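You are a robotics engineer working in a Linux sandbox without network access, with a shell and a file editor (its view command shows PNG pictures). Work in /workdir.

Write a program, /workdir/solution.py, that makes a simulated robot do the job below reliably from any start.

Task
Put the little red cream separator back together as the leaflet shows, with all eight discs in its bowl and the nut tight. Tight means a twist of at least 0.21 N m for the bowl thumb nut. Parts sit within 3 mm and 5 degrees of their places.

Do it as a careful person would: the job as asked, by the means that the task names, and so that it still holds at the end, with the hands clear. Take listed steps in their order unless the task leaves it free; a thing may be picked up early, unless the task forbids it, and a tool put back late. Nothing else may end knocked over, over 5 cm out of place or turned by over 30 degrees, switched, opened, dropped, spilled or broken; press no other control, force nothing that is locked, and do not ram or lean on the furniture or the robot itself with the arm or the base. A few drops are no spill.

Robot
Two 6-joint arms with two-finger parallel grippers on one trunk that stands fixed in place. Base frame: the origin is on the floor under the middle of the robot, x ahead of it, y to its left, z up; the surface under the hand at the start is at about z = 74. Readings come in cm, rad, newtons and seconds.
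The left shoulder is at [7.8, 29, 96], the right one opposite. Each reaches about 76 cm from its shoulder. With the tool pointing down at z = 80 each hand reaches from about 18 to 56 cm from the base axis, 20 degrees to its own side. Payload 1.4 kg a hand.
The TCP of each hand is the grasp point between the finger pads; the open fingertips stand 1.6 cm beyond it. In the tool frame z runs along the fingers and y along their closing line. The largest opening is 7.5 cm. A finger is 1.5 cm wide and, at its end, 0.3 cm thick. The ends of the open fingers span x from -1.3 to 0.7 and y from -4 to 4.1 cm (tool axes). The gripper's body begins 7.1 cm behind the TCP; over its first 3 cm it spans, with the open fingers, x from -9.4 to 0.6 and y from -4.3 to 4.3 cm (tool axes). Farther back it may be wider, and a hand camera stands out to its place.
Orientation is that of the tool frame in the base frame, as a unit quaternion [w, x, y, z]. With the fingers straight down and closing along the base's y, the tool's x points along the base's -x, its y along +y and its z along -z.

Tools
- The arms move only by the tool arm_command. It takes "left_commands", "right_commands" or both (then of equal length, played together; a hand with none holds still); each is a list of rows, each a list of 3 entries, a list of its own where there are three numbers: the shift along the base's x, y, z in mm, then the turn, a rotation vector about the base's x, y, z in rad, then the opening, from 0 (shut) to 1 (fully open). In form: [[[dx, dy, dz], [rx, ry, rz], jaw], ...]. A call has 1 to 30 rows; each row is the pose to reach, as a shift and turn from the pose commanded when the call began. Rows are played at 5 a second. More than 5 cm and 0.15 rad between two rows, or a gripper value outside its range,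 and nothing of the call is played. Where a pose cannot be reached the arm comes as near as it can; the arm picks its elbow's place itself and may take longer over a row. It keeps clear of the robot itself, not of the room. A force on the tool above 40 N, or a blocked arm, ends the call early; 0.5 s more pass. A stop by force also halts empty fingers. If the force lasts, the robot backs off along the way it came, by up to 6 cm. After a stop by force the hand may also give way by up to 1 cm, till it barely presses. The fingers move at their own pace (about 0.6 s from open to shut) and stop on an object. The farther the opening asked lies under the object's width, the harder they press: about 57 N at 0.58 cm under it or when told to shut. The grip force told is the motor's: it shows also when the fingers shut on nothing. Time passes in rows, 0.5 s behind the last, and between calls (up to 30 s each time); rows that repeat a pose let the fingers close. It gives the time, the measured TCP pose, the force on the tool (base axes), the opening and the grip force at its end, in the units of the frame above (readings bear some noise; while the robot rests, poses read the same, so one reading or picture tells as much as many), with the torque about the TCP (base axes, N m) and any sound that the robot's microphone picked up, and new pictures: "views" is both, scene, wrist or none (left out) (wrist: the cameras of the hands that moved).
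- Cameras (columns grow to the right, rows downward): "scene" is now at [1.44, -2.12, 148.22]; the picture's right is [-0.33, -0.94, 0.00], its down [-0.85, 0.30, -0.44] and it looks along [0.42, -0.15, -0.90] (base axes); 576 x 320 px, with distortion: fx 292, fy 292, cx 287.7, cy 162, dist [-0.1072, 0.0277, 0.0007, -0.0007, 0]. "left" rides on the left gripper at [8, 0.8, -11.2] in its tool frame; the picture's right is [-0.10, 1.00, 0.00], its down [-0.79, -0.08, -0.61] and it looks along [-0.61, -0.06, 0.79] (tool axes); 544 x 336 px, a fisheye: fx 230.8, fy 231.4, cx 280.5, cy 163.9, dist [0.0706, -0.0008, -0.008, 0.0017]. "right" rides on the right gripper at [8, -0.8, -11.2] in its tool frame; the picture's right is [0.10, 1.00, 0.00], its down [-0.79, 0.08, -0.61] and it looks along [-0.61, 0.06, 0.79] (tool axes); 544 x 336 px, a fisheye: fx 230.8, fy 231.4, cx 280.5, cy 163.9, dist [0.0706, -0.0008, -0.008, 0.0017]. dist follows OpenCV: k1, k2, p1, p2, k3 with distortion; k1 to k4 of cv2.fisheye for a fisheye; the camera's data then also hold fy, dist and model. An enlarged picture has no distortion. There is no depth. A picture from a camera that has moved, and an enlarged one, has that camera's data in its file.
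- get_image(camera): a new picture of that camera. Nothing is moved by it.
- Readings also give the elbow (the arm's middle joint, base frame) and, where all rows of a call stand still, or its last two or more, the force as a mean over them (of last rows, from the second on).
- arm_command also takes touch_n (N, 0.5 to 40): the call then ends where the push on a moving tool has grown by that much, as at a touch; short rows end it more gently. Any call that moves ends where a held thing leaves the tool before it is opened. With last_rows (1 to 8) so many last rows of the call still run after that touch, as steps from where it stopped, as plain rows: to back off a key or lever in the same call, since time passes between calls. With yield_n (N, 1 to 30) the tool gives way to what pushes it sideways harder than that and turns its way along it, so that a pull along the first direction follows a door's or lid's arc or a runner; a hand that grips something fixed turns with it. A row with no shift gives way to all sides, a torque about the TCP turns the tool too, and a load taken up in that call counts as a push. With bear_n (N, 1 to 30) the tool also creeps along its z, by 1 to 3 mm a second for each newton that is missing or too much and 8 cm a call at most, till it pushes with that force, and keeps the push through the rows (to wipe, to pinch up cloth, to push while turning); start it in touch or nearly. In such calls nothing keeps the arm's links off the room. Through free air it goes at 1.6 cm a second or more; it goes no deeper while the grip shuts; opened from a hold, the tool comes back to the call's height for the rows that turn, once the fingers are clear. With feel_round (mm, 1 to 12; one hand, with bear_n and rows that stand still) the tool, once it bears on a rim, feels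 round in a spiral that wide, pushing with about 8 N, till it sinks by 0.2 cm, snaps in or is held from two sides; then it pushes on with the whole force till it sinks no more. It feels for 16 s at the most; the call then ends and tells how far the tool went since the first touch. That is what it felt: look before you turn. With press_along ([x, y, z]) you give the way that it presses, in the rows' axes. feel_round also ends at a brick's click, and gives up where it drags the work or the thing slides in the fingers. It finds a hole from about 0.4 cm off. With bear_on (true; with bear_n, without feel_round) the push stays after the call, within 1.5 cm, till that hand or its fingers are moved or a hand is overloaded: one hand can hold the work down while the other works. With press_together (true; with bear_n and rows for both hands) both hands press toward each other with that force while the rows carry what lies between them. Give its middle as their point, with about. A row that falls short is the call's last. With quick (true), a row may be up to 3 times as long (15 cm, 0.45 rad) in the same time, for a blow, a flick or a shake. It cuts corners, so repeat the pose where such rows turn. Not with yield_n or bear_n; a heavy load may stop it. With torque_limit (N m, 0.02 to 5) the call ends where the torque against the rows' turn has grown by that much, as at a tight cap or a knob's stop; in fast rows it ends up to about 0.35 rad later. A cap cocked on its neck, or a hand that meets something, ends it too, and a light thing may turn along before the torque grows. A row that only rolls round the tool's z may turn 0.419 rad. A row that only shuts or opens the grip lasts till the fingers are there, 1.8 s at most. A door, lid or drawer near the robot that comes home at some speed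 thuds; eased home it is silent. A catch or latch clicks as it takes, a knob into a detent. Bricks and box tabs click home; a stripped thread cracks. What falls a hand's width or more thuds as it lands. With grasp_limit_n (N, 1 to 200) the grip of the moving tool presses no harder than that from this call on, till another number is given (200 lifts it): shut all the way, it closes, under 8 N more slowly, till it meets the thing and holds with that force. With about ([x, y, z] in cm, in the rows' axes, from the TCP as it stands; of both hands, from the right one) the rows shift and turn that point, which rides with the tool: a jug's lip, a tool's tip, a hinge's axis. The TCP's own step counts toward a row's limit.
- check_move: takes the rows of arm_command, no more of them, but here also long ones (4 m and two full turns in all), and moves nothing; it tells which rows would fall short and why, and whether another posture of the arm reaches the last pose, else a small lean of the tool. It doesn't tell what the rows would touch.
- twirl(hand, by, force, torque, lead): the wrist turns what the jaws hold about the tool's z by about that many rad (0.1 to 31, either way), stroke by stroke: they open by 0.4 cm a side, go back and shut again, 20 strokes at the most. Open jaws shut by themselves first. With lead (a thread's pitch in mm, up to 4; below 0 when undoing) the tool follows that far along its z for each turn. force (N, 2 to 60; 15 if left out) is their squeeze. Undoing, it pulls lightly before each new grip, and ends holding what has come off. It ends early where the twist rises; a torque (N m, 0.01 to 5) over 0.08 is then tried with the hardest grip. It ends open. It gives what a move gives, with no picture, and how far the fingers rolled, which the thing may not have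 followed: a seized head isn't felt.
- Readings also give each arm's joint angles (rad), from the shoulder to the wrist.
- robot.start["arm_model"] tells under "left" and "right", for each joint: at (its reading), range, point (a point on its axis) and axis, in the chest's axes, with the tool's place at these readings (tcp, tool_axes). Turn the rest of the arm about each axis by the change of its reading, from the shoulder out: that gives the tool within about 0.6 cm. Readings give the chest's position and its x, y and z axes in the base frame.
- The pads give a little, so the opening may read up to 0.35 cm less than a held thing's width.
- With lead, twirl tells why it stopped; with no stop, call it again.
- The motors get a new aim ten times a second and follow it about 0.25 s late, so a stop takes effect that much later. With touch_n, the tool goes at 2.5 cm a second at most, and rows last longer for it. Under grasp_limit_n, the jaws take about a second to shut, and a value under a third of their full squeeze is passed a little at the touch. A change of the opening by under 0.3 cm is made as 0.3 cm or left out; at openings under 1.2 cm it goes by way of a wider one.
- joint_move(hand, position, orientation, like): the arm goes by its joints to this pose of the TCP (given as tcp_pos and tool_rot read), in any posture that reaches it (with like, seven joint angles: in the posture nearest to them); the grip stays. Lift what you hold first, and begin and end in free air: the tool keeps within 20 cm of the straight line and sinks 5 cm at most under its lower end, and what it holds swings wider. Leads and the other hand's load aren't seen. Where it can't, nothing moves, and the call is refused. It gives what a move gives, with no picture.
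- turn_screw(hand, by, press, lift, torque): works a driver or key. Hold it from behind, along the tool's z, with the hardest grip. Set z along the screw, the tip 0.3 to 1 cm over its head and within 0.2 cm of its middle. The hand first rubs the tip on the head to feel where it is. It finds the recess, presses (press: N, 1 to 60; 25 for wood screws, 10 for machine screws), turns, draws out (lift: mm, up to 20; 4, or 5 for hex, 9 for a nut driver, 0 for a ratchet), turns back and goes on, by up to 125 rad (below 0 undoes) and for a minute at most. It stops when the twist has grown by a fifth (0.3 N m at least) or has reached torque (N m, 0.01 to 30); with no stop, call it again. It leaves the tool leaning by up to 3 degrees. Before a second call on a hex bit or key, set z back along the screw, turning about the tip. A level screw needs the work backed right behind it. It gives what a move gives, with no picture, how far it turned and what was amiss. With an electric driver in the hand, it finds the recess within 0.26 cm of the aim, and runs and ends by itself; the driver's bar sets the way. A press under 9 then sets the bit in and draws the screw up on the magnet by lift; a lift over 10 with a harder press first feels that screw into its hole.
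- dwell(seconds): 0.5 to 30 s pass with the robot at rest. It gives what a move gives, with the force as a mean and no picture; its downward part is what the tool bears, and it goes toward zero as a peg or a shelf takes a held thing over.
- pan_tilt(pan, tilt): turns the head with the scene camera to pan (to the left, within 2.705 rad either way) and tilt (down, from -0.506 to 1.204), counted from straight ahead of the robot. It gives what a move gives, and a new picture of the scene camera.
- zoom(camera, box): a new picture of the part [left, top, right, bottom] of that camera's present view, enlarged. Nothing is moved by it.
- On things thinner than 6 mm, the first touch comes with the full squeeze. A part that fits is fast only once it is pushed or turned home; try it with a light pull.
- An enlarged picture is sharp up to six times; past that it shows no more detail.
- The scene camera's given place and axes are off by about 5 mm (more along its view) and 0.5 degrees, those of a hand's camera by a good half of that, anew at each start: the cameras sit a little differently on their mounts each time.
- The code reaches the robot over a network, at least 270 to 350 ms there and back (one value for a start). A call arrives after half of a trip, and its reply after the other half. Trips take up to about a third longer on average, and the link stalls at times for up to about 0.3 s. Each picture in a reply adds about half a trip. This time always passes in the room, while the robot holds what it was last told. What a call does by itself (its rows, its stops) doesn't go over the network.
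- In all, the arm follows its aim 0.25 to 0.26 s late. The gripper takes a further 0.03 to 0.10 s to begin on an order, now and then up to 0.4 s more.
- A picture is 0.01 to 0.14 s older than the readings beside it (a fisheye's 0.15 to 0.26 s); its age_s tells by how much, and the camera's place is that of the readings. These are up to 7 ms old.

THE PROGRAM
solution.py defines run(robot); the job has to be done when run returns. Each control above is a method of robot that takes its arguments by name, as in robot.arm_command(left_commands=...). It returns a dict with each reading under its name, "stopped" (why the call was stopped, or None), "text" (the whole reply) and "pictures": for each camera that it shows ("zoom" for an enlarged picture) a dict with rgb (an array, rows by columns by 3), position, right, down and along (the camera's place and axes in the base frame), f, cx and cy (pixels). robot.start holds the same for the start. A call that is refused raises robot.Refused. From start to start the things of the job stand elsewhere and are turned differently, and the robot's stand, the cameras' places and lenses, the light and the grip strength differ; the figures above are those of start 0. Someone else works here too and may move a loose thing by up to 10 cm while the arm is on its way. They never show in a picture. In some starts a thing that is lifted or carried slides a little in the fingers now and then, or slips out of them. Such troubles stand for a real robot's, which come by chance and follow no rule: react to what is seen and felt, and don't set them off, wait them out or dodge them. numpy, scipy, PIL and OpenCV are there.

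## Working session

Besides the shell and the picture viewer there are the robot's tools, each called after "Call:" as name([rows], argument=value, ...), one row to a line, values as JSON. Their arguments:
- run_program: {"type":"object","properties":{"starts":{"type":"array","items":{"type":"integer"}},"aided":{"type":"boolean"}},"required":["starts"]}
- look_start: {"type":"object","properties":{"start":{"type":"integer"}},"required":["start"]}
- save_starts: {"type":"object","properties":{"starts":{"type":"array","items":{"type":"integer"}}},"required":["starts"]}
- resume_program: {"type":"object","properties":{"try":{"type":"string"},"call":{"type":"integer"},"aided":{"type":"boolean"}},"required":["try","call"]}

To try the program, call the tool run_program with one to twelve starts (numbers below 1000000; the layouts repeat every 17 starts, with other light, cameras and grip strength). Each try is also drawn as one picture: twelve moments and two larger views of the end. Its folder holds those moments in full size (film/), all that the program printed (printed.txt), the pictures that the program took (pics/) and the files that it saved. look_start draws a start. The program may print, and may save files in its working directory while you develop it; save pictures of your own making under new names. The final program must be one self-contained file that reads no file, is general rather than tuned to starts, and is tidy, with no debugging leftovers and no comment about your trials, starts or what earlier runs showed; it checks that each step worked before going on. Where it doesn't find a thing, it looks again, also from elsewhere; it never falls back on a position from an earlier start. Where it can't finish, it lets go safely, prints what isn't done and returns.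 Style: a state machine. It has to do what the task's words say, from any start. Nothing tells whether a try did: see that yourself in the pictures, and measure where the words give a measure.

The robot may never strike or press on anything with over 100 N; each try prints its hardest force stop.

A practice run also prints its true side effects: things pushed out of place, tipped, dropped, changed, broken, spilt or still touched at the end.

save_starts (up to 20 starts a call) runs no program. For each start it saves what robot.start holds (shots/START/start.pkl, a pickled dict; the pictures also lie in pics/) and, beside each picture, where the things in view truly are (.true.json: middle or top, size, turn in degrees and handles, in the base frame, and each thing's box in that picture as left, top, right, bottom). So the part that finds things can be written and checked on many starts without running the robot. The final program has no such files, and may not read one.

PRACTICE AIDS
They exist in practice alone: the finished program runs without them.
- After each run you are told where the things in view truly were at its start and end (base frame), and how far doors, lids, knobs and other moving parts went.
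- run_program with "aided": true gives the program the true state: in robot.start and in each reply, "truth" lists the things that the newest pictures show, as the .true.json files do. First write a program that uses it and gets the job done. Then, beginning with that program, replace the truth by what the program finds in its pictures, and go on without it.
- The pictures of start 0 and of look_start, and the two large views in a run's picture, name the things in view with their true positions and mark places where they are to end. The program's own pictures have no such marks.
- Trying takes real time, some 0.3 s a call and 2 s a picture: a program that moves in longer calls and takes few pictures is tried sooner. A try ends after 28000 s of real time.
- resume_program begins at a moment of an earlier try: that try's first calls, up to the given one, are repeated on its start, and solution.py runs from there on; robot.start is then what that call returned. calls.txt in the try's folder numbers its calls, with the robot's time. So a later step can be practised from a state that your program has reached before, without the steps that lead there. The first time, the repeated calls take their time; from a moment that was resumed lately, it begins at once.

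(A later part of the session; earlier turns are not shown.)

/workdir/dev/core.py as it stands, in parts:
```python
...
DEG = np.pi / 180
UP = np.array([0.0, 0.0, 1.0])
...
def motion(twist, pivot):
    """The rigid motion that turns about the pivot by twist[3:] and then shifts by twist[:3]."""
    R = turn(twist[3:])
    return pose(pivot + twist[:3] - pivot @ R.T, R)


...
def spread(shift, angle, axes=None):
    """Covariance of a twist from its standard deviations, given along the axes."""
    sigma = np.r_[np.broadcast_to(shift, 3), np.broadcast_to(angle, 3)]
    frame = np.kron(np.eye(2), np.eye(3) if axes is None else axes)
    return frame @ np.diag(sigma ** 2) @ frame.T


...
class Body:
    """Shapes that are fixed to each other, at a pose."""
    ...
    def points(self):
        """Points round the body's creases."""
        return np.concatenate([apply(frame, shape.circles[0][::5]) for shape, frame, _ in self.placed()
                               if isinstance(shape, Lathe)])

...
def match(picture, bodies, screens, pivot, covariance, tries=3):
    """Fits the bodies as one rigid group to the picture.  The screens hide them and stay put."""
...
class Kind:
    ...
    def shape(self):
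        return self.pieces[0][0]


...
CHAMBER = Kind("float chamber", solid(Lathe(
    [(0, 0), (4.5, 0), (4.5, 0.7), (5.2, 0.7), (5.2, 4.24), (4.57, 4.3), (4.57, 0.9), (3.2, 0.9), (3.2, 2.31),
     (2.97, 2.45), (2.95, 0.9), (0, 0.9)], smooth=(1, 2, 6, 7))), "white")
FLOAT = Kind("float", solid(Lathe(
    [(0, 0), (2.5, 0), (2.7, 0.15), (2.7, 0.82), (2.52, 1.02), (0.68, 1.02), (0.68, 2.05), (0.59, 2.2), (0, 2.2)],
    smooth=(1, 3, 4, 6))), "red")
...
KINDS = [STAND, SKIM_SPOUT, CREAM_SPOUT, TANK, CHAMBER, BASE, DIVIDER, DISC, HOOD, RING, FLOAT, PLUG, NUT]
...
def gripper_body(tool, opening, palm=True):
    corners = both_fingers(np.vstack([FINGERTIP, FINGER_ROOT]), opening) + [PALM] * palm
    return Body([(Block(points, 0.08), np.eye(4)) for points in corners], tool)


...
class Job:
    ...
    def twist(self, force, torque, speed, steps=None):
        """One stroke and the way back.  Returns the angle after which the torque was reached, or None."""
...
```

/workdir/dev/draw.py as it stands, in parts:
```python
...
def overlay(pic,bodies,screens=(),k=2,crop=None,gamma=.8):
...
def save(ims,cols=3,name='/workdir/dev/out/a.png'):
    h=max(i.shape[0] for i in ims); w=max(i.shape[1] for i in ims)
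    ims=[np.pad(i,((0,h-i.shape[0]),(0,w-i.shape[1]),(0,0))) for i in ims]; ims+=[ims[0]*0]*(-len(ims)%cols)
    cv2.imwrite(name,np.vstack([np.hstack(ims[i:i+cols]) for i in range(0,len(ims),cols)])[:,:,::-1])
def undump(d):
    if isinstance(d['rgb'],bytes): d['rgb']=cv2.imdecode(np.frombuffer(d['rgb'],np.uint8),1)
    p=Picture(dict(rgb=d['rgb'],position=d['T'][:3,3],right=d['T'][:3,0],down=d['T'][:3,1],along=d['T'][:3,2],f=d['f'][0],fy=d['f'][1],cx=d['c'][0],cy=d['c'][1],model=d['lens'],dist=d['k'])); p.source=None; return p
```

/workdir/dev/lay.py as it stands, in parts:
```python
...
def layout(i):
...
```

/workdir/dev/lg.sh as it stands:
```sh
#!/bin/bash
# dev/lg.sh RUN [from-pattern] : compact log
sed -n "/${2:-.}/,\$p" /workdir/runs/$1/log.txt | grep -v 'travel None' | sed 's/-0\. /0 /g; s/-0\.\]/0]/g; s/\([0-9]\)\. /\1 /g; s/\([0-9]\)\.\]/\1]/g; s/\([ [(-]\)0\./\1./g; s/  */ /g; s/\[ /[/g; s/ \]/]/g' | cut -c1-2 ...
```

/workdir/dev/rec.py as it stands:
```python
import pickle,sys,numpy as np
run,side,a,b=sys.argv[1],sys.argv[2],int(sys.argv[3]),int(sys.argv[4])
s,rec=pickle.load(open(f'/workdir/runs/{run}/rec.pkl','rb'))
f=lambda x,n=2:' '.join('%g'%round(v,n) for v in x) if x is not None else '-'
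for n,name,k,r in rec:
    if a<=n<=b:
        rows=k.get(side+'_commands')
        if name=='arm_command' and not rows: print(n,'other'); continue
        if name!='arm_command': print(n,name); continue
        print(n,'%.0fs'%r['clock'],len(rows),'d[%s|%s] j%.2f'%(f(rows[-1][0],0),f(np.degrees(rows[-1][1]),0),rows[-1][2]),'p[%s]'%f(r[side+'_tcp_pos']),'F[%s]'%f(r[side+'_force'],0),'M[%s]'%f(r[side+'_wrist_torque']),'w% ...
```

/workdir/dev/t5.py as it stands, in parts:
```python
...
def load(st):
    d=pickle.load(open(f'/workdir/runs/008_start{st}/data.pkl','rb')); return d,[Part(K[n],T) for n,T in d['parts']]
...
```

```bash
cd /workdir/dev; cat t24.py; cat t18.py; python3 t18.py 2>&1 | tail -20; python3 - <<'E'
from lay import *
j=layout(11)
for a in j.world.arms: print(a.side,a.kinematics.limits.round(2).tolist(),a.kinematics.points[:2].round(1).tolist(),a.kinematics.links)
E
```

```text
exec(open('/workdir/dev/t17.py').read().split("if __name__")[0])
for i in map(int,sys.argv[1:]):
    job=ready(i); w=job.world; L,R=w.arms; hood=w.of_kind(HOOD)[0]; print(i,w.stand.position)
    nut=pose(job.nut_frame()[:3,3]); tools=holds(GRIPS[NUT],1)[:36*8]
    cols=[grid(pose_costs(w,R,nut@tools,2.5,4.3,job.tower+[job.part]))]
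    for h,t in((1.2,80),(1.5,85),(2.4,88)):
        B=pose(hood.position+UP*h,tool_axes(HEADINGS,t*DEG))@pose((0,0,-.85)); c=pose_costs(w,L,B,5,7.5,[hood]); print(h,t,grid(c)[3:])
        if c.min()==np.inf: continue
        w.bracing={L:B[c.argmin()]}; cols.append(grid(pose_costs(w,R,nut@tools,2.5,4.3,job.tower+[job.part])))
        T=nut@tools[:36]; print('  gap',robot_clearance(w,R,apply_all(T,finger_points(4.3)),0)[6:32].round(1))
        w.bracing={}
    for r in zip(*[c.split('\n') for c in cols]): print(' '.join(x[:3]+x[9:-3] for x in r))
exec(open('/workdir/dev/t17.py').read().split("if __name__")[0])
for i in range(17):
    job=ready(i); w=job.world; hood=w.of_kind(HOOD)[0]; t=time.time(); T=job.tower+[job.part]
    a,h,b=best_brace(w,hood,job.nut_frame(),T); t=time.time()-t; w.bracing={a:hood.T@h}; worth,S=best_stroke(w,b,job.nut_frame(),T)
    print(i,w.stand.position[:2],a.side,round(angle_between(h[:3,2],-UP)/DEG),'stroke',len(S),round(angle_between(S[0][:3,2],-UP)/DEG),'%.1f %.1fs'%(worth,t))
0 [ 41. -10.] left 85 stroke 19 10 15.0 1.3s
1 [49.7 -0.8] left 85 stroke 9 25 5.6 1.1s
2 [ 44.9 -10.5] left 85 stroke 19 10 14.5 1.2s
3 [ 40.  -17.5] left 88 stroke 19 15 14.8 1.2s
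4 [ 46. -10.] left 88 stroke 18 15 13.5 1.1s
5 [ 44.8 -10.3] left 85 stroke 19 10 14.5 1.1s
6 [ 46. -20.] left 88 stroke 19 10 14.7 1.3s
7 [ 46. -20.] left 88 stroke 19 10 14.8 1.3s
8 [ 40.3 -14.7] left 85 stroke 19 10 15.2 1.3s
9 [ 41. -20.] left 88 stroke 19 10 14.9 1.1s
10 [ 41. -15.] left 85 stroke 19 10 15.2 1.2s
11 [50.1 -0.6] left 88 stroke 8 25 5.0 1.1s
12 [ 41. -10.] left 85 stroke 19 10 15.0 1.4s
13 [45.4 -5.1] left 88 stroke 16 15 11.9 1.0s
14 [ 51. -15.] left 88 stroke 14 15 10.5 1.1s
15 [ 45.9 -21.4] left 88 stroke 19 10 14.9 1.3s
16 [51. -5.] left 88 stroke 11 25 7.4 1.0s
left [[-2.58, 3.02], [-1.54, 2.06], [0.39, 3.05], [-1.54, 1.54], [0.03, 3.11], [-2.06, 2.06]] [[6.0, 30.0, 91.9], [8.0, 29.6, 96.0]] [26.4  25.22  7.4 ]
right [[-2.58, 3.02], [-1.54, 2.06], [0.39, 3.05], [-1.54, 1.54], [0.03, 3.11], [-2.06, 2.06]] [[6.0, -30.0, 91.9], [7.8, -30.8, 96.0]] [26.4  25.22  7.4 ]
```

```bash
cd /workdir; dev/lg.sh 024_start11 "brace" | cut -c1-150 | head -34;  dev/lg.sh 024_start11 "brace" | cut -c1-150 | tail -12
```

```text
-> brace
 [81 186s] brace right 88.00
 [89 214s] hover fit(.85/102 [-.37 -.14 .14] [.1 -.3 0]) fit(.37/158 [-.07 -.16 -.05] [-.2 -.3 .1]) base[50 -.6 86.2] t0 y-110.0 hood[50.2 -.7 87.2] t
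 [91 218s] hover fit(.74/58 [-.11 -.1 -.15] [-.1 -.1 0]) fit(.34/108 [-.02 -.07 -.01] [.2 -.1 0]) base[50 -.6 86.2] t0 y-110.0 hood[50.2 -.7 87.2] t1 
 [94 222s] at grip [.01 -.02 -.01] [.1 .1 -.1]
 [95 224s] closed 5.75 [-.01 0 .03] [.2 .3 -.1] F[0 -1 1] g30
 [96 226s] descend [.16 .06 0] [1.3 -1.2 -.2] F[-3 -2 3] g31
-> reach_nut
 [96 226s] stroke left 6 25.00
 [98 233s] verify fit(.64/80 [.04 0 -.01] [.2 .4 0]) [0 .01 -.06] [-.1 -.2 0] base[50.1 -.6 86.2] t0 y-109.0 hood[50.2 -.5 87.1] t1 y41.0
-> screw
 [101 240s] closed 2.85 -.02 -.05 .00 F[-2 2 -1] g15
 [102 245s] twist 5 .04 -.06 .04 [.04 .09 .03] [-.7 0 .3] -.02 -.02 -.01 F[-4 2 0] g14
 [105 250s] verify fit(.68/29 [.05 .04 -.02] [.6 .5 0]) [.03 .05 -.07] [.6 .3 0] base[50.2 -.6 86.2] t0 y-111.0 hood[50.3 -.5 87.2] t1 y41.0
 [109 256s] closed 2.90 -.03 -.04 -.01 F[-2 1 1] g14
 [110 260s] twist 5 -.03 .00 .09 [-.03 .2 .1] [-.1 .1 1.1] .02 -.03 .01 F[-4 2 0] g11
 [113 265s] verify fit(.71/21 [.01 0 -.01] [0 .2 0]) [.03 .05 -.07] [.5 .5 0] base[50.2 -.6 86.2] t0 y-112.0 hood[50.3 -.5 87.2] t1 y41.0
 [116 270s] closed 2.90 -.01 -.01 .01 F[-2 1 0] g14
 [117 273s] twist 5 .07 .00 .07 [-.11 .32 -.43] [.1 .5 1] -.02 .03 -.03 F[2 -2 2] g11
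 [120 278s] verify fit(.00/0 [0 0 0] [0 0 0]) [.03 .05 -.07] [.5 .5 0] base[50.2 -.6 86.2] t0 y-112.0 hood[50.3 -.5 87.2] t1 y41.0
 [122 282s] closed 2.90 -.03 .03 -.04 F[-2 1 0] g14
 [123 286s] twist 5 .01 .01 .13 [.01 .1 -.23] [-.4 0 .7] .01 .00 .00 F[4 -2 2] g11
 [126 290s] verify fit(.00/0 [0 0 0] [0 0 0]) [.03 .05 -.07] [.5 .5 0] base[50.2 -.6 86.2] t0 y-112.0 hood[50.3 -.5 87.2] t1 y41.0
 [128 294s] closed 2.90 -.04 -.06 -.02 F[-2 2 0] g14
 [129 299s] twist 5 -.05 -.07 .07 [-.02 0 -.3] [-.1 -.2 .5] -.03 .09 .01 F[-5 3 0] g12
 [132 303s] verify fit(.00/0 [0 0 0] [0 0 0]) [.03 .05 -.07] [.5 .5 0] base[50.2 -.6 86.2] t0 y-113.0 hood[50.3 -.5 87.2] t1 y41.0
 [135 309s] closed 2.90 .00 .01 .03 F[0 0 1] g14
 [136 312s] twist 5 .01 -.04 .06 [0 .22 -.41] [-.3 .2 .8] -.04 .09 .03 F[-4 3 -1] g11
 [139 317s] verify fit(.00/0 [0 0 0] [0 0 0]) [.03 .05 -.07] [.5 .5 0] base[50.2 -.6 86.2] t0 y-113.0 hood[50.3 -.5 87.2] t1 y41.0
 [141 321s] closed 2.88 .04 .05 .02 F[2 0 0] g13
 [142 324s] twist 5 .05 -.06 .05 [-.15 .32 -.47] [.4 .5 .8] -.05 .05 -.05 F[-4 3 0] g12
 [145 329s] verify fit(.00/0 [0 0 0] [0 0 0]) [.03 .05 -.07] [.5 .5 0] base[50.2 -.6 86.2] t0 y-114.0 hood[50.3 -.5 87.1] t1 y41.0
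 [149 335s] closed 2.85 .03 .04 -.01 F[3 -2 2] g12
 [150 340s] twist 5 .02 -.09 .08 [.08 .09 .13] [-.8 -.3 .1] -.04 .05 -.01 F[-4 2 1] g12
 [246 532s] verify fit(.00/0 [0 0 0] [0 0 0]) [.02 .05 -.2] [1 .6 0] base[50.3 -.6 86.2] t1 y-119.0 hood[50.3 -.5 87.1] t1 y40.0
-> tighten
 [246 532s] try .30
 [248 536s] closed 2.83 -.01 .00 .02 F[-1 2 1] g29
 [249 544s] twist 5 -.03 -.14 .11 [.02 .28 -.37] [0 .2 .8] -.04 .08 .00 F[-10 6 1] g29
 [252 548s] verify fit(.00/0 [0 0 0] [0 0 0]) [.02 .05 -.2] [1 .6 0] base[50.3 -.6 86.2] t0 y-120.0 hood[50.3 -.5 87.1] t1 y40.0
 [252 548s] try .30
 [255 553s] closed 2.80 -.01 -.07 -.01 F[-3 3 0] g30
 [256 560s] twist 5 -.05 -.03 .08 [.07 -.06 .17] [-.2 -.3 .8] -.03 .04 .01 F[-4 3 0] g30
 [259 565s] verify fit(.00/0 [0 0 0] [0 0 0]) [.02 .05 -.2] [1 .6 0] base[50.3 -.6 86.2] t0 y-121.0 hood[50.3 -.5 87.1] t1 y40.0
-> finish
done
```

```bash
cd /workdir/dev; cat t17.py | head -20; python3 t24.py 11
```

```text
exec(open('/workdir/dev/lay.py').read())
def ready(i):
    job=layout(i); w=job.world
    while job.step.kind is not NUT:
        p=[p for p in w.of_kind(job.step.kind) if not p.seated][0]; T=job.seat(); w.take_out(p); p.T=T; w.parts.append(p); p.seated=True; job.steps.pop(0)
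    p=job.part=w.of_kind(NUT)[0]; p.T=job.seat(); return job
def grid(c): return '\n'.join('%2d '%(5*k)+''.join('.' if x==np.inf else str(min(9,int(x))) for x in r) for k,r in enumerate(c))
if __name__=='__main__':
  for i in map(int,sys.argv[1:]):
    job=ready(i); w=job.world; L,R=w.arms; hood=w.of_kind(HOOD)[0]; print(i,w.stand.position)
    nut=pose(job.nut_frame()[:3,3]); tools=holds(GRIPS[NUT],1)[:36*9]
    a=grid(pose_costs(w,R,nut@tools,2.5,5,job.tower+[job.part]))
    h,t=np.meshgrid(HEADINGS,np.array([80,85,90])*DEG); B=pose(hood.position+UP*3,tool_axes(h.ravel(),t.ravel())); c=pose_costs(w,L,B,5,7.5,[hood]); print(grid(c))
    cols=[a]
    for k in (c.argmin(),c.argmin()-3,c.argmin()+72):
        L.take_pose(B[k]); L.width=5.7; w.bracing=L
        cols.append(grid(pose_costs(w,R,nut@tools,2.5,5,job.tower+[job.part])))
    for r in zip(*[c.split('\n') for c in cols]): print(' '.join(x[:3]+x[9:-3] for x in r))
11 [50.1 -0.6 74.9]
1.2 80 ........643..400012346..............
  gap [ 0.4  0.5  0.7  0.7  1.   0.8  0.7  0.7  0.7  1.   0.7  0.7  0.7  0.8  1.   0.7  0.7  0.5  0.4 -0.2 -0.5 -0.7 -1.4 -1.1 -1.4 -1.4]
1.5 85 ........743...11112347..............
  gap [ 0.6  1.   0.7  1.1  1.1  0.8  0.9  0.8  1.   1.3  1.   0.8  0.9  0.8  1.1  1.1  0.7  1.   0.6  0.5  0.1 -0.  -0.7 -0.5 -1.  -0.6]
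2.4 88 ........743..511112347..............
  gap [ 0.4  0.4  0.8  0.7  0.8  1.1  0.8  0.8  0.8  0.7  1.   0.7  0.8  0.8  0.8  1.1  0.8  0.7  0.8  0.4  0.4  0.1 -0.1 -0.6 -0.5 -1. ]
 0 ...........................  0 ...........................  0 ...........................  0 ...........................
 5 ...........................  5 ...........................  5 ...........................  5 ...........................
10 ........................... 10 ........................... 10 ........................... 10 ...........................
15 ........................... 15 ........................... 15 ........................... 15 ...........................
20 ........................... 20 ........................... 20 ........................... 20 ...........................
25 ............20000002....... 25 ...................4....... 25 ............44123113....... 25 ............41212213.......
30 ..........40000000001...... 30 ...................33...... 30 ..............3..3112...... 30 ...............2.4223......
35 ..........100000000002..... 35 ...................323..... 35 ..................2122..... 35 ..................4323.....
```

```bash
cd /workdir/dev; cat t15.py; cat refine.py; for s in 4 6 14; do ./lg.sh 024_start$s "step 15" | grep -E "step|approach|measure|verify|setback" | cut -c1-170; done
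```

```text
from refine import *
import glob
K={k.name:k for k in KINDS}
def views(kind,runs,every=1,held_only=False):
    V=[]
    for run in runs:
        for f in sorted(glob.glob(f'../runs/{run}/p0*.pkl')):
            d=pickle.load(open(f,'rb'))
            if d['tool'] is None: continue
            parts=[(n,T) for n,T,h in d['parts']]+([d['held']] if d['held'] else [])
            c=[T for n,T in parts if n==kind.name]
            if not c or (held_only and not(d['held'] and d['held'][0]==kind.name)): continue
            p=undump(d); b=Body(kind.pieces,c[0]); u=p.project(b.points())
            if p.shows(u).mean()<.7 or (b.middle-p.eye)@p.T[:3,2]<3 or np.linalg.norm(b.middle-p.eye)>24: continue
            scr=[Body(K[n].pieces,T) for n,T in parts if n!=kind.name]+[gripper_body(d['tool'],d['width'])]
            V.append([p,c[0],spread(.2,1.5*DEG),scr,f[8:]])
    return V[::every]
if __name__=='__main__':
    V=views(CHAMBER,['020_start4','020_start13']); print([v[4] for v in V])
    V=[v for i,v in enumerate(V) if i%3==0 or '490' in v[4]]
    prof=[(0, 0), (4.5, 0), (4.5, 0.7), (5.2, 0.7), (5.2, 4.3), (4.6, 4.3), (4.6, 1), (3.23, 1), (3.23, 2.4),(3, 2.4), (3, 1), (0, 1)]
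    P,Ts=refine(prof,(1,2,6,7),[v[:4] for v in V],fixed=[(3,1),(3,0),(1,0),(1,1),(2,0),(2,1)])
    ims=[overlay(v[0],[Body(solid(Lathe(P,(1,2,6,7))),T)],v[3],k=2,crop=(apply(T,[0,0,2]),800),gamma=2) for v,T in list(zip(V,Ts))[:2]]
    save(ims,2)
import sys,pickle; sys.path.insert(0,'dev')
from draw import *
np.set_printoptions(precision=2,suppress=True,linewidth=170)
def refine(profile,smooth,views,reaches=(8,6,5,4,3,3,2,2),sigma=.1,fixed=(),extra=()):
    """views: list of [picture,T,cov,screens]"""
    V=np.array(profile,float); V0=V.copy(); n=len(V); tw=[np.zeros(6) for _ in views]
    for L in reaches:
        sh=Lathe(V,smooth); H=np.eye(2*n)/sigma**2; b=-(V-V0).ravel()/sigma**2; back=[]; sup=np.zeros(n); tot=np.zeros(n)+1e-6; S=[]
        for i in range(n):
            if V0[i,0]==0: H[2*i,2*i]+=1e8
        for i,c in fixed: H[2*i+c,2*i+c]+=1e8
        for (pic,T,cov,scr),t in zip(views,tw):
            piv=apply(T,sh.middle); Tn=motion(t,piv)@T; P,Tg=visible_outline(pic,[Body(solid(sh),Tn)],list(scr)+[Body([e],Tn) for e in extra])
            if len(P)<20: back.append(None); continue
            u,nn=pic.trace(P,Tg); off,w=pic.edges(u,nn,L); agree=w*np.exp(-.5*(off/.9)**2); S.append(agree.mean()); w=w/(1+(off/max(.8,L/2.5))**2)**2/(1+len(P)/100)
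            Jp=np.einsum('ni,nij->nj',nn,pixel_rates(pic,P,piv+t[:3])); Q=apply(inverse(Tn),P); rz=np.c_[np.hypot(Q[:,0],Q[:,1]),Q[:,2]]
            s=np.clip(((rz[:,None]-sh.start)*sh.along).sum(2),0,sh.length); d=np.linalg.norm(rz[:,None]-sh.start-s[...,None]*sh.along,axis=2); i0=d.argmin(1); k=np.arange(len(P)); f=s[k,i0]/sh.length[i0]; i1=(i0+1)%n
            gr=(Jp[:,:3]*(unit(Q*[1,1,0])@Tn[:3,:3].T)).sum(1); gz=Jp[:,:3]@Tn[:3,2]; J=np.zeros((len(P),2*n))
            J[k,2*i0]+=gr*(1-f);J[k,2*i0+1]+=gz*(1-f);J[k,2*i1]+=gr*f;J[k,2*i1+1]+=gz*f
            vi=np.where(f<.01,i0,np.where(f>.99,i1,-1)); np.add.at(sup,vi[vi>=0],agree[vi>=0]); np.add.at(tot,vi[vi>=0],1)
            pr=np.linalg.inv(cov); A=np.linalg.inv((Jp.T*w)@Jp+pr); B=(Jp.T*w)@J; c=Jp.T@(w*off)-pr@t
            H+=(J.T*w)@J-B.T@A@B; b+=J.T@(w*off)-B.T@A@c; back.append((A,B,c))
        dv=np.linalg.solve(H,b); V=V+dv.reshape(-1,2); V[V0[:,0]==0,0]=0
        for j,x in enumerate(back):
            if x: tw[j]=tw[j]+x[0]@(x[2]-x[1]@dv)
    print(' '.join(f'({r:.2f},{z:.2f}|{s/t:.1f}/{t:.0f})' for (r,z),s,t in zip(V,sup,tot))); print('  support',np.array(S))
    return V,[motion(t,apply(v[1],sh.middle))@v[1] for v,t in zip(views,tw)]
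== step 15 float chamber right cost .3 tilt 20 at [32.21 -47.01 74.9]
 [45 112s] approach fit(.70/451 [.13 -.22 -.03] [0 .2 0]) T[-.44 -.52 -.05] t0 y-5.0
 [51 126s] measure fit(.44/213 [-.08 .08 .07] [0 -.1 .4]) fit(.63/406 [-.13 .02 -1.31] [1.9 .9 -.3]) T[-.29 -.57 -.05] t2 y42.0
 [53 131s] measure fit(.72/123 [-.01 .01 .05] [.1 -.3 .3]) fit(.58/406 [0 0 0] [-.1 -.1 0]) T[-.3 -.54 -.02] t1 y42.0
 [58 140s] verify fit(.67/460 [-.02 .02 -.02] [.1 0 0]) [-.01 .02 -.03] [.2 0 0] T[-.22 -.59 -.1] t0 y42.0 z[91.2, 95.5]
== step 16 float right cost .1 tilt 25 at [56.5 -22.36 74.9]
 [60 148s] approach fit(.44/83 [-.13 .02 .08] [0 .1 0])
 [66 161s] measure fit(.68/354 [-.04 .03 .04] [.1 0 0]) fit(.59/67 [-.23 -.17 .43] [.2 -.5 0])
 [68 165s] measure fit(.67/324 [0 -.01 .02] [0 0 0]) fit(.56/67 [-.02 -.02 .03] [.4 -.4 0])
 [73 173s] verify fit(.56/62 [.1 -.12 .02] [.6 1 0]) [.07 -.1 .03] [.6 .9 0]
== step 17 tank right cost .0 tilt 35 at [50.94 -45.88 74.91]
 [75 182s] approach fit(.58/343 [-.04 .08 .2] [-.1 .1 0])
 [81 195s] measure fit(.65/211 [.08 -.01 .03] [0 -.1 0]) fit(.00/0 [0 0 0] [0 0 0]) fit(.52/241 [.03 .07 -.15] [-1.6 -1.8 .3])
 [83 198s] measure fit(.52/157 [-.03 .04 0] [-.1 0 0]) fit(.00/0 [0 0 0] [0 0 0]) fit(.65/241 [-.04 .01 -.04] [-.4 0 0])
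 [91 211s] verify fit(.57/352 [-.17 .08 .09] [-.1 .2 0]) [-.1 .04 .07] [-.2 .1 0]
== step 18 plug right cost .4 tilt 45 at [56.15 -31.7 75.4]
 [94 221s] approach fit(.75/86 [-.01 -.16 -.17] [.1 .1 0])
 [101 238s] measure fit(.71/136 [-.08 -.05 .09] [.1 -.1 0]) fit(.72/110 [.16 .06 -.12] [1.6 -1.9 0])
 [103 243s] measure fit(.57/327 [0 .01 .04] [.1 0 0]) fit(.76/110 [.04 .03 -.02] [.2 -.4 0])
 [109 255s] verify fit(.73/79 [.21 .15 .19] [-1.5 1.8 0]) [.05 .03 .18] [-1.4 1.8 0]
== step 15 float chamber right cost .0 tilt 15 at [31.93 -64.11 74.9]
 [51 119s] approach fit(.66/456 [-.21 -.23 .08] [-.1 0 -.2]) T[.38 .75 -.05] t0 y-116.0
 [57 133s] measure fit(.74/209 [.01 .07 .03] [0 -.1 .4]) fit(.62/388 [0 .06 -.05] [-.7 -.4 .1]) T[-.02 .87 -.02] t2 y-57.0
 [59 136s] measure fit(.71/155 [-.01 .02 .04] [.1 -.1 .2]) fit(.61/388 [0 0 0] [0 0 0]) T[.05 .79 -.02] t1 y-57.0
 [64 144s] verify fit(.70/452 [0 .1 -.04] [0 -.2 0]) [.01 .09 -.05] [0 -.2 0] T[.03 .85 -.04] t0 y-57.0 z[91.2, 95.5]
== step 16 float right cost .0 tilt 20 at [56.08 -33.94 74.9]
 [66 153s] approach fit(.68/84 [-.33 .1 .25] [.2 .1 0])
 [74 170s] measure fit(.69/353 [.03 -.01 .06] [.1 -.1 0]) fit(.61/63 [-.11 -.06 .18] [.1 -.3 0])
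 [76 173s] measure fit(.67/317 [.02 .02 .01] [0 0 0]) fit(.60/63 [-.04 -.02 .03] [.5 -.9 0])
 [83 185s] verify fit(.66/63 [-.04 .07 .12] [-.9 .7 0]) [-.05 .05 .11] [-.9 .6 0]
== step 17 tank right cost .0 tilt 35 at [49.37 -63.83 74.91]
 [85 194s] approach fit(.59/341 [-.06 .11 .08] [.1 .1 0])
 [93 210s] measure fit(.67/241 [.11 0 .08] [0 -.1 0]) fit(.00/0 [0 0 0] [0 0 0]) fit(.59/241 [.02 .03 -.28] [-.1 -3.5 .1])
 [95 213s] measure fit(.59/198 [-.05 -.03 -.01] [-.1 0 0]) fit(.00/0 [0 0 0] [0 0 0]) fit(.62/241 [-.02 .02 -.01] [-.1 0 0])
 [101 223s] verify fit(.63/343 [-.05 .13 .18] [0 .1 0]) [-.03 .08 .15] [-.1 .1 0]
== step 18 plug right cost .1 tilt 40 at [55.67 -43.24 75.4]
 [104 234s] approach fit(.73/86 [-.11 -.21 -.15] [0 .1 0])
 BLOCKED lead [0 0 0] [0 0 0]right hand out of reach, approached as far as the arm can: row 15 (row 15: joint 4 at its end (1 is at the shoulder); short by .9 cm and .017
 [109 248s] setback can't be reached
 BLOCKED lead [0 0 0] [0 0 0]right hand out of reach, approached as far as the arm can: row 1 (row 1: joint 4 at its end (1 is at the shoulder); short by .3 cm and .0 rad
 [111 250s] setback can't be reached
 [114 258s] measure fit(.74/198 [-.05 0 .17] [0 -.2 0]) fit(.70/110 [.08 .02 -.12] [1.3 -4.3 0])
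 [116 265s] measure fit(.61/339 [.03 -.05 .02] [0 0 0]) fit(.74/110 [.08 .03 -.04] [.3 -.7 0])
 [119 271s] setback does not go onto its seat
 [121 273s] measure fit(.61/333 [0 .03 .03] [0 0 0]) fit(.75/109 [.04 .02 -.01] [-.1 .3 0])
 [123 278s] setback does not go onto its seat
 [125 280s] measure fit(.61/338 [0 -.04 0] [0 0 0]) fit(.76/109 [.03 .01 -.03] [-.3 .8 0])
 [134 296s] verify fit(.70/97 [.36 -.03 .19] [.6 3 0]) [.09 .02 .19] [.5 3 0]
== step 15 float chamber right cost .3 tilt 20 at [37.89 -57.9 74.9]
 [61 140s] approach fit(.70/440 [-.09 -.26 .12] [-.2 -.1 -.1]) T[.51 .22 -.05] t0 y91.0
 [67 154s] measure fit(.76/206 [-.05 .04 .08] [0 0 0]) fit(.68/342 [.03 -.03 .07] [1.5 .4 -.1]) T[.5 .04 -.07] t1 y151.0
 [69 157s] measure fit(.70/172 [.02 .01 -.01] [-.1 0 .1]) fit(.67/340 [0 0 0] [.1 0 0]) T[.55 .11 -.03] t0 y151.0
 [75 167s] verify fit(.64/440 [.11 .04 -.01] [.1 -.2 0]) [.1 .03 0] [0 -.1 0] T[.59 .08 -.09] t0 y151.0 z[91.2, 95.5]
== step 16 float right cost .1 tilt 20 at [60.62 -28.14 74.9]
 [77 175s] approach fit(.73/84 [-.26 .09 .28] [0 -.1 0])
 [84 191s] measure fit(.66/353 [.06 -.05 .01] [.1 -.2 0]) fit(.61/65 [-.07 -.05 .18] [.5 -1 0])
 [86 194s] measure fit(.65/309 [.01 .1 -.02] [0 0 0]) fit(.65/65 [-.04 -.02 .05] [.2 -.3 0])
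 [91 204s] verify fit(.65/63 [-.04 .08 .04] [0 -.2 0]) [-.03 .07 .04] [0 -.3 0]
== step 17 tank right cost .0 tilt 35 at [54.24 -60.59 75.08]
 [94 215s] approach fit(.71/346 [.05 -.32 -.14] [.1 -.1 -.2])
 [102 231s] measure fit(.60/180 [.03 .14 .12] [0 0 0]) fit(.00/0 [0 0 0] [0 0 0]) fit(.65/234 [-.12 -.07 -.18] [1.1 -.4 .5])
 [104 234s] measure fit(.63/165 [0 .01 .03] [-.1 -.1 0]) fit(.00/0 [0 0 0] [0 0 0]) fit(.66/235 [0 -.03 0] [0 0 .1])
 [109 243s] verify fit(.65/339 [-.01 .02 .2] [-.1 .2 0]) [-.01 .01 .17] [-.1 .2 0]
== step 18 plug right cost .5 tilt 45 at [60.27 -37.46 75.4]
 [111 251s] approach fit(.74/89 [-.17 -.08 -.13] [0 .2 0])
 [117 266s] measure fit(.83/156 [0 .06 .11] [0 -.1 0]) fit(.71/108 [.02 0 -.03] [1.5 -3.9 0])
 [119 274s] measure fit(.64/322 [.04 .01 0] [0 0 0]) fit(.75/108 [.07 .02 -.03] [.1 0 0])
 [127 289s] verify fit(.67/85 [.21 .09 .1] [-.9 1.9 0]) [.06 .02 .09] [-.8 1.9 0]
```

```bash
cd /workdir/dev; cat > t26.py <<'E'
from refine import *
K={k.name:k for k in KINDS}
d=pickle.load(open('../runs/024_start16/p0074.pkl','rb')); p=undump(d)
T=[T for n,T,h in d['parts'] if n=='float chamber'][0]; b=Body(CHAMBER.pieces,T); scr=[Body(FLOAT.pieces,d['held'][1]),gripper_body(d['tool'],d['width'])]
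print(p.grain, T[:3,3], [t for t in d['truth'] if 'chamber' in t['name']] if isinstance(d['truth'],list) else '')
for s in (.1,.2,.4,.8):
    f=match(p,[b],scr,b.middle,spread(s,s*5*DEG),4); print(s,f.support,f.twist[:3],f.twist[3:]/DEG)
save([overlay(p,[b],scr,k=2,crop=(b.middle+UP*2,800)),overlay(p,[Body(b.pieces,motion(f.twist,b.middle)@T)],scr,k=2,crop=(b.middle+UP*2,800))],2)
E
python3 t26.py
```

```text
6.706661939620972 [51.3  -5.08 91.23] [{'name': 'float chamber', 'centre': [50.9, -4.9, 93.8], 'size': [10.4, 10.4, 4.3], 'yaw': 31.0, 'tilt': 8, 'foot_top_z': [90.7, 96.9]}]
0.1 0.18354195075524424 [ 0.08 -0.08  0.04] [-0.15  0.01 -0.  ]
0.2 0.20438895116869843 [-0.55 -0.18 -0.06] [-0.03 -1.19 -0.  ]
0.4 0.6116987588866432 [-0.35 -0.15  0.48] [ 1.06 -7.75  0.01]
0.8 0.6102107671798421 [-0.35 -0.15  0.48] [ 1.02 -7.83  0.43]
```

View /workdir/dev/out/a.png

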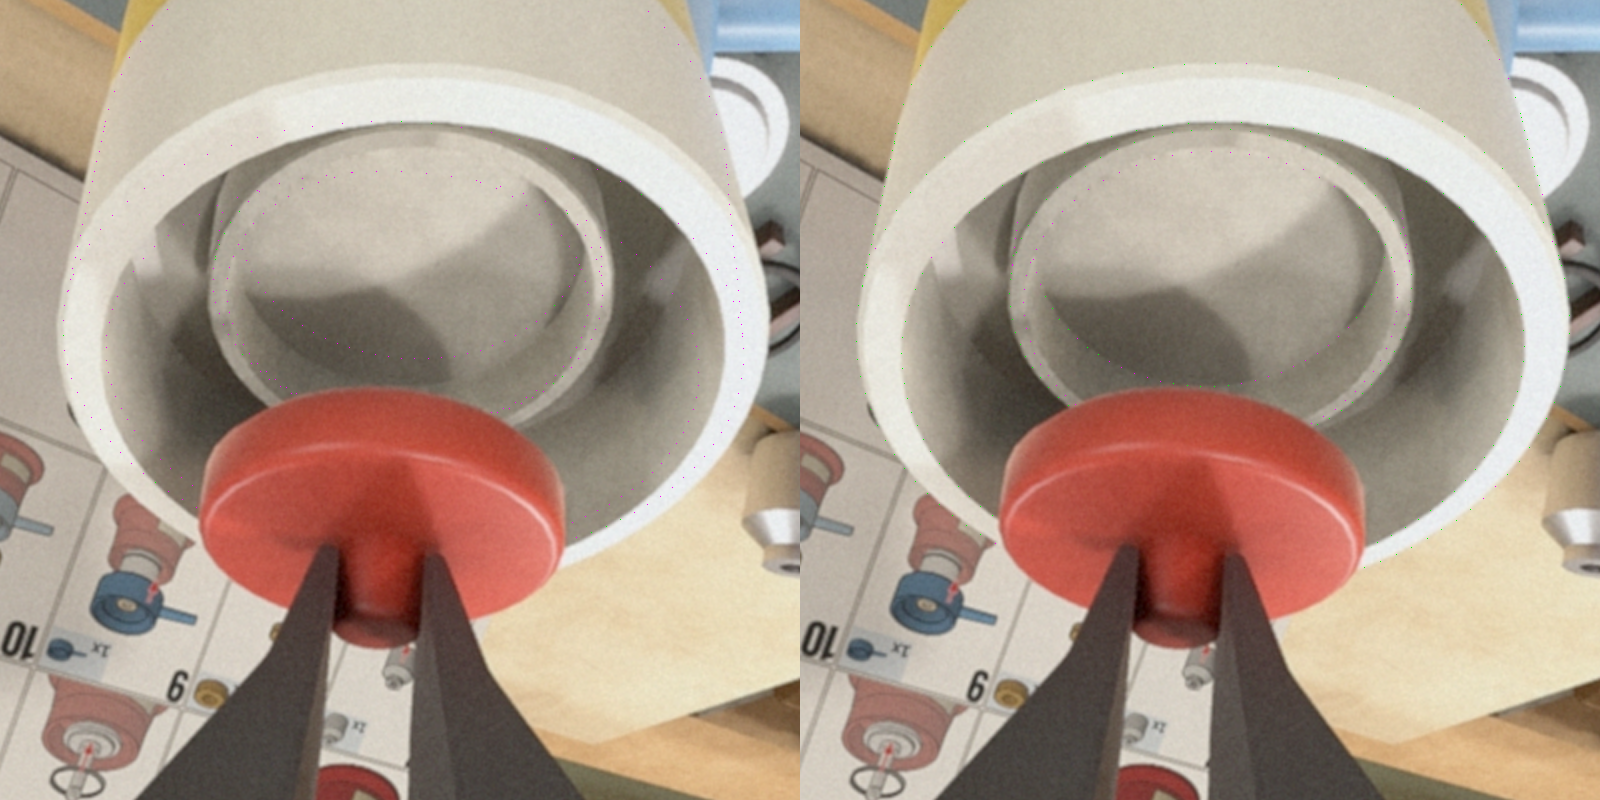

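```bash
cd /workdir/dev; python3 - <<'E'
import pickle
s,R=pickle.load(open('../runs/024_start16/rec.pkl','rb'))
last=None
for n,name,a,r in R:
    if 57<=n<=75:
        t=r.get('truth') or []
        if isinstance(t,dict): t=sum([v if isinstance(v,list) else [v] for v in t.values()],[])
        print(n,name,[(x['name'][:5],x['centre'],x.get('tilt'),x.get('yaw')) for x in t if x['name'] in('float chamber','cream spout')], [l for l in r['text'].split('\n') if 'sound' in l or 'heard' in l])
E
python3 rec.py 024_start16 right 59 75
```

```text
57 arm_command [('cream', [49.5, -7.4, 89.8], 0, -120.0), ('float', [51.1, -4.7, 93.4], 0, 44.0)] []
58 arm_command [('cream', [49.5, -7.4, 89.8], 0, -120.0), ('float', [51.1, -4.7, 93.3], 0, 44.0)] []
59 arm_command [('cream', [49.5, -7.4, 89.8], 0, -120.0), ('float', [51.1, -4.7, 93.3], 0, 44.0)] []
60 zoom [('cream', [49.5, -7.4, 89.8], 0, -120.0), ('float', [51.1, -4.7, 93.3], 0, 44.0)] []
61 arm_command [('cream', [49.5, -7.4, 89.8], 0, -120.0), ('float', [51.1, -4.7, 93.3], 0, 44.0)] []
62 arm_command [('cream', [49.5, -7.4, 89.8], 0, -120.0), ('float', [51.1, -4.7, 93.3], 0, 44.0)] []
63 zoom [('cream', [49.5, -7.4, 89.8], 0, -120.0), ('float', [51.1, -4.7, 93.3], 0, 44.0)] []
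64 arm_command [('cream', [49.5, -7.4, 89.8], 0, -120.0), ('float', [51.1, -4.7, 93.3], 0, 44.0)] []
65 zoom [('cream', [49.5, -7.4, 89.8], 0, -120.0), ('float', [51.1, -4.7, 93.3], 0, 44.0)] []
66 arm_command [('cream', [49.2, -8.5, 90.8], 36, -127.0), ('float', [49.9, -8.5, 95.3], 36, 34.0)] []
67 arm_command [('cream', [49.2, -8.5, 90.8], 37, -127.0), ('float', [49.9, -8.5, 95.4], 37, 34.0)] []
68 zoom [('cream', [49.2, -8.5, 90.8], 37, -127.0), ('float', [49.9, -8.5, 95.4], 37, 34.0)] []
69 arm_command [('cream', [49.7, -7.2, 89.9], 10, -128.0), ('float', [50.9, -5.1, 93.8], 10, 34.0)] []
70 arm_command [('cream', [49.7, -7.2, 89.9], 10, -128.0), ('float', [50.9, -5.1, 93.8], 10, 34.0)] []
71 arm_command [('cream', [49.7, -7.2, 89.9], 10, -128.0), ('float', [50.9, -5.1, 93.8], 10, 34.0)] []
72 arm_command [('cream', [49.7, -7.2, 89.9], 10, -128.0), ('float', [50.9, -5.1, 93.8], 10, 34.0)] []
73 arm_command [('cream', [49.4, -7.1, 90.0], 8, -131.0), ('float', [50.9, -4.9, 93.8], 8, 31.0)] []
74 zoom [('cream', [49.4, -7.1, 90.0], 8, -131.0), ('float', [50.9, -4.9, 93.8], 8, 31.0)] []
75 arm_command [('cream', [49.4, -7.1, 90.0], 8, -131.0), ('float', [50.9, -4.9, 93.8], 8, 31.0)] []
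59 158s 15 d[0 -0 45|0 -0 -0] j0.24 p[46.48 -2.17 100.65] F[-4 -3 -1] M[0 -0.07 0.02] w1.77 q[0.57 0.83 0.54 1.41 1.37 -0.38]  
60 zoom
61 167s 30 d[134 -158 -160|4 -5 -50] j0.37 p[59.82 -17.9 84.97] F[4 1 1] M[0.01 0.06 0.04] w2.76 q[0.21 0.87 1.15 0.6 1.56 0.09]  
62 169s 5 d[8 3 -28|0 -2 0] j0.37 p[60.67 -17.76 82.02] F[9 1 0] M[-0.03 0.09 0.03] w2.76 q[0.21 0.92 1.19 0.48 1.56 0.09]  
63 zoom
64 176s 27 d[-494 -383 225|3 8 -89] j0.37 p[11.27 -56.23 104.26] F[1 -1 0] M[-0.01 0.02 -0.06] w2.76 q[-1.38 -0.22 1.78 1.15 1.57 0.04]  
65 zoom
66 185s 30 d[495 386 -225|-3 -6 59] j0.37 p[60.67 -17.5 82.19] F[8 1 2] M[0.01 0.15 0.05] w2.76 q[0.26 0.96 1.08 0.62 1.83 0.6]  
67 186s 1 d[-0 -0 -1|-0 0 -0] j0.37 p[60.62 -17.45 82.04] F[1 -1 2] M[0.02 0.16 0.05] w2.76 q[0.26 0.96 1.08 0.62 1.83 0.6]  
68 zoom
69 188s 4 d[-1 1 -24|-0 -0 -0] j0.37 p[60.63 -17.38 79.59] F[1 0 1] M[-0.01 0.04 0.05] w2.76 q[0.26 1 1.12 0.55 1.83 0.61]  
70 190s 3 d[-1 0 -13|-0 0 -0] j0.37 p[60.55 -17.38 78.4] F[2 0 1] M[0 0.02 0.02] w2.76 q[0.26 1.01 1.14 0.51 1.84 0.61]  
71 192s 2 d[0 0 0|-0 0 -0] j0.00 p[60.52 -17.39 78.15] F[-2 -2 0] M[-0.02 -0.04 0.01] w1.29 q[0.26 1.02 1.14 0.51 1.84 0.61]  
72 194s 5 d[1 -0 34|0 -0 -0] j0.00 p[60.31 -17.46 80.53] F[-1 -1 -1] M[0.01 -0.03 0.02] w1.29 q[0.26 0.98 1.11 0.59 1.84 0.61]  
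73 200s 24 d[-100 129 195|-0 -2 50] j0.00 p[50.55 -4.69 100.38] F[3 1 1] M[-0.01 0.04 -0.01] w1.29 q[0.5 0.64 0.94 1 1.53 0.06]  
74 zoom
75 210s 30 d[91 -132 -160|-1 6 -49] j0.00 p[59.72 -17.73 85.2] F[9 3 2] M[0.04 0.08 -0.02] w1.29 q[0.25 0.95 0.97 0.8 1.8 0.6]  
```

```bash
cd /workdir/dev; python3 rec.py 024_start3 right 39 52; echo; for s in 0 9 11; do ./lg.sh 024_start$s "bowl ring" | sed '/bowl hood right\|bowl hood left/,$d' | grep -E "step|aim|descend|settled|verify|setback|room" | cut -c1-150; done
```

```text
39 zoom
40 117s 12 d[-3 -5 -75|-1 1 0] j0.00 p[39.47 -17.79 86.37] F[0 0 2] M[-0.03 0.04 0.02] w5.79 q[0.33 0.21 2.08 0.43 1.52 -0.03]  
41 zoom
42 dwell
43 zoom
44 122s 1 d[1 1 -3|0 0 0] j0.00 p[39.43 -17.79 85.88] F[-0 -1 1] M[-0.03 0.08 0.03] w5.80 q[0.33 0.22 2.09 0.42 1.52 -0.03]  
45 123s 1 d[2 0 1|0 -0 0] j0.00 p[39.46 -17.79 85.83] F[-2 -1 0] M[-0.01 0 0] w5.80 q[0.33 0.22 2.09 0.42 1.52 -0.03]  
46 124s 1 d[1 0 2|0 -0 0] j0.00 p[39.61 -17.73 85.92] F[0 -0 0] M[-0.04 0.02 0.01] w5.80 q[0.33 0.22 2.09 0.41 1.52 -0.03]  
47 125s 2 d[-1 -0 -7|0 0 0] j0.00 p[39.82 -17.64 85.62] F[0 1 -0] M[-0.07 0.05 0.02] w5.80 q[0.33 0.23 2.09 0.39 1.51 -0.03]  
48 126s 2 d[-3 -1 -4|-0 0 0] j0.00 p[39.69 -17.72 85.31] F[6 2 1] M[-0.06 0.02 -0.04] w5.81 q[0.33 0.24 2.1 0.38 1.51 -0.03]  
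49 128s 1 d[-2 -0 -1|-0 0 0] j0.00 p[39.66 -17.62 85.28] F[1 -0 2] M[0 0.01 0.04] w5.80 q[0.33 0.24 2.1 0.38 1.51 -0.03]  
50 130s 5 d[7 3 35|1 -1 -0] j0.00 p[39.75 -17.6 87.95] F[-1 0 -1] M[0.02 -0.03 0] w5.80 q[0.33 0.2 2.04 0.49 1.51 -0.03]  
51 133s 10 d[-3 -1 50|-0 0 -1] j0.00 p[39.64 -17.6 93.82] F[-2 -2 -1] M[0.03 -0.04 0.02] w2.65 q[0.33 0.12 1.87 0.72 1.52 -0.02] stopped in row 7 (right hand): the held thing left 
52 135s 2 d[-0 -0 0|-0 -0 0] j0.92 p[39.64 -17.63 93.82] F[-0 -1 -1] M[-0.01 0.04 0.01] w6.93 q[0.33 0.12 1.87 0.72 1.52 -0.02]  

== step 16 bowl ring left cost 2.6 tilt 25 at [49.6 11.7 75.9]
 [34 93s] descend [.06 -.1 -.01] [-.1 -.1 0] F[5 -1 -1] g0
 [38 104s] room [-.01 .6] [.79 .76]
 [40 108s] room [.42 1.06] [.79 .77]
 [42 112s] aim [.12 .07 -.96] [.7 .4 0] [-.05 .04 .18] [-.2 -.1 0]
 [43 114s] descend .65 [.07 -.03 .65] [.1 0 0] F[3 -3 1] g20
 [43 114s] settled [.07 -.03 .65] [.1 0 0]
 [46 119s] verify fit(.75/168 [0 -.04 .08] [.4 .2 0]) [0 -.04 .07] [.4 .2 0] T[.33 -.1 -.07] t0 y-49.0 z[83.7, 84.1]
== step 16 bowl ring right cost 2.1 tilt 25 at [50.35 1.19 75.9]
 [32 98s] descend [-.06 -.13 -.1] [-.3 -.2 0] F[7 5 0] g0
 [37 111s] room [.02 .58] [.98 1.01]
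 [39 116s] room [.39 1.28] [.98 1]
 [41 119s] aim [0 .16 -.4] [.3 .2 0] [-.03 -.01 .04] [0 -.1 0]
 [42 120s] descend .37 [-.13 -.03 .49] [.1 0 0] F[1 0 2] g18
 [43 122s] settled [-.06 0 .35] [.1 -.1 0]
 [46 127s] verify fit(.79/166 [-.05 -.01 .06] [.1 -.3 0]) [-.03 -.01 .04] [.1 -.2 0] T[-.38 .42 -.01] t0 y-160.0 z[83.7, 84.1]
== step 16 bowl ring left cost 4.3 tilt 30 at [60.35 21.06 75.9]
 [34 88s] descend [.07 -.03 .07] [.1 -.1 .1] F[11 0 -1] g0
 [38 99s] room [.03 .52] [.91 .88]
 [40 103s] room [.4 1.37] [.92 .89]
 [41 106s] aim [-.15 .08 -.68] [.7 .9 0] [0 -.03 -.06] [.2 .3 0]
 [42 107s] descend .21 [-.05 .08 .23] [.4 .4 0] F[-5 3 0] g22
 [42 107s] settled [-.05 .08 .23] [.4 .4 0]
 [45 112s] verify fit(.69/164 [.01 .01 .06] [.1 .1 0]) [.01 0 .05] [.2 .2 0] T[-1.29 -.12 -.04] t0 y-55.0 z[83.7, 84.1]
```

```bash
cd /workdir; python3 -c "
import cv2
im=cv2.imread('runs/024_start4/film.png'); print(im.shape)
h=im.shape[0]; cv2.imwrite('dev/out/a.png',im[int(h*.58):])
"; ls runs/024_start4/film runs/024_start4/pics | head -30
```

```text
(1000, 1280, 3)
runs/024_start4/film:
00_0s.png
01_31s.png
02_44s.png
03_65s.png
04_86s.png
05_100s.png
06_126s.png
07_140s.png
08_165s.png
09_195s.png
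10_219s.png
11_262s.png

runs/024_start4/pics:
000_left.json
000_left.png
000_right.json
000_right.png
000_scene.json
000_scene.png
004_scene.json
004_scene.png
005_zoom.json
005_zoom.png
006_zoom.json
006_zoom.png
007_zoom.json
007_zoom.png
010_zoom.json
```

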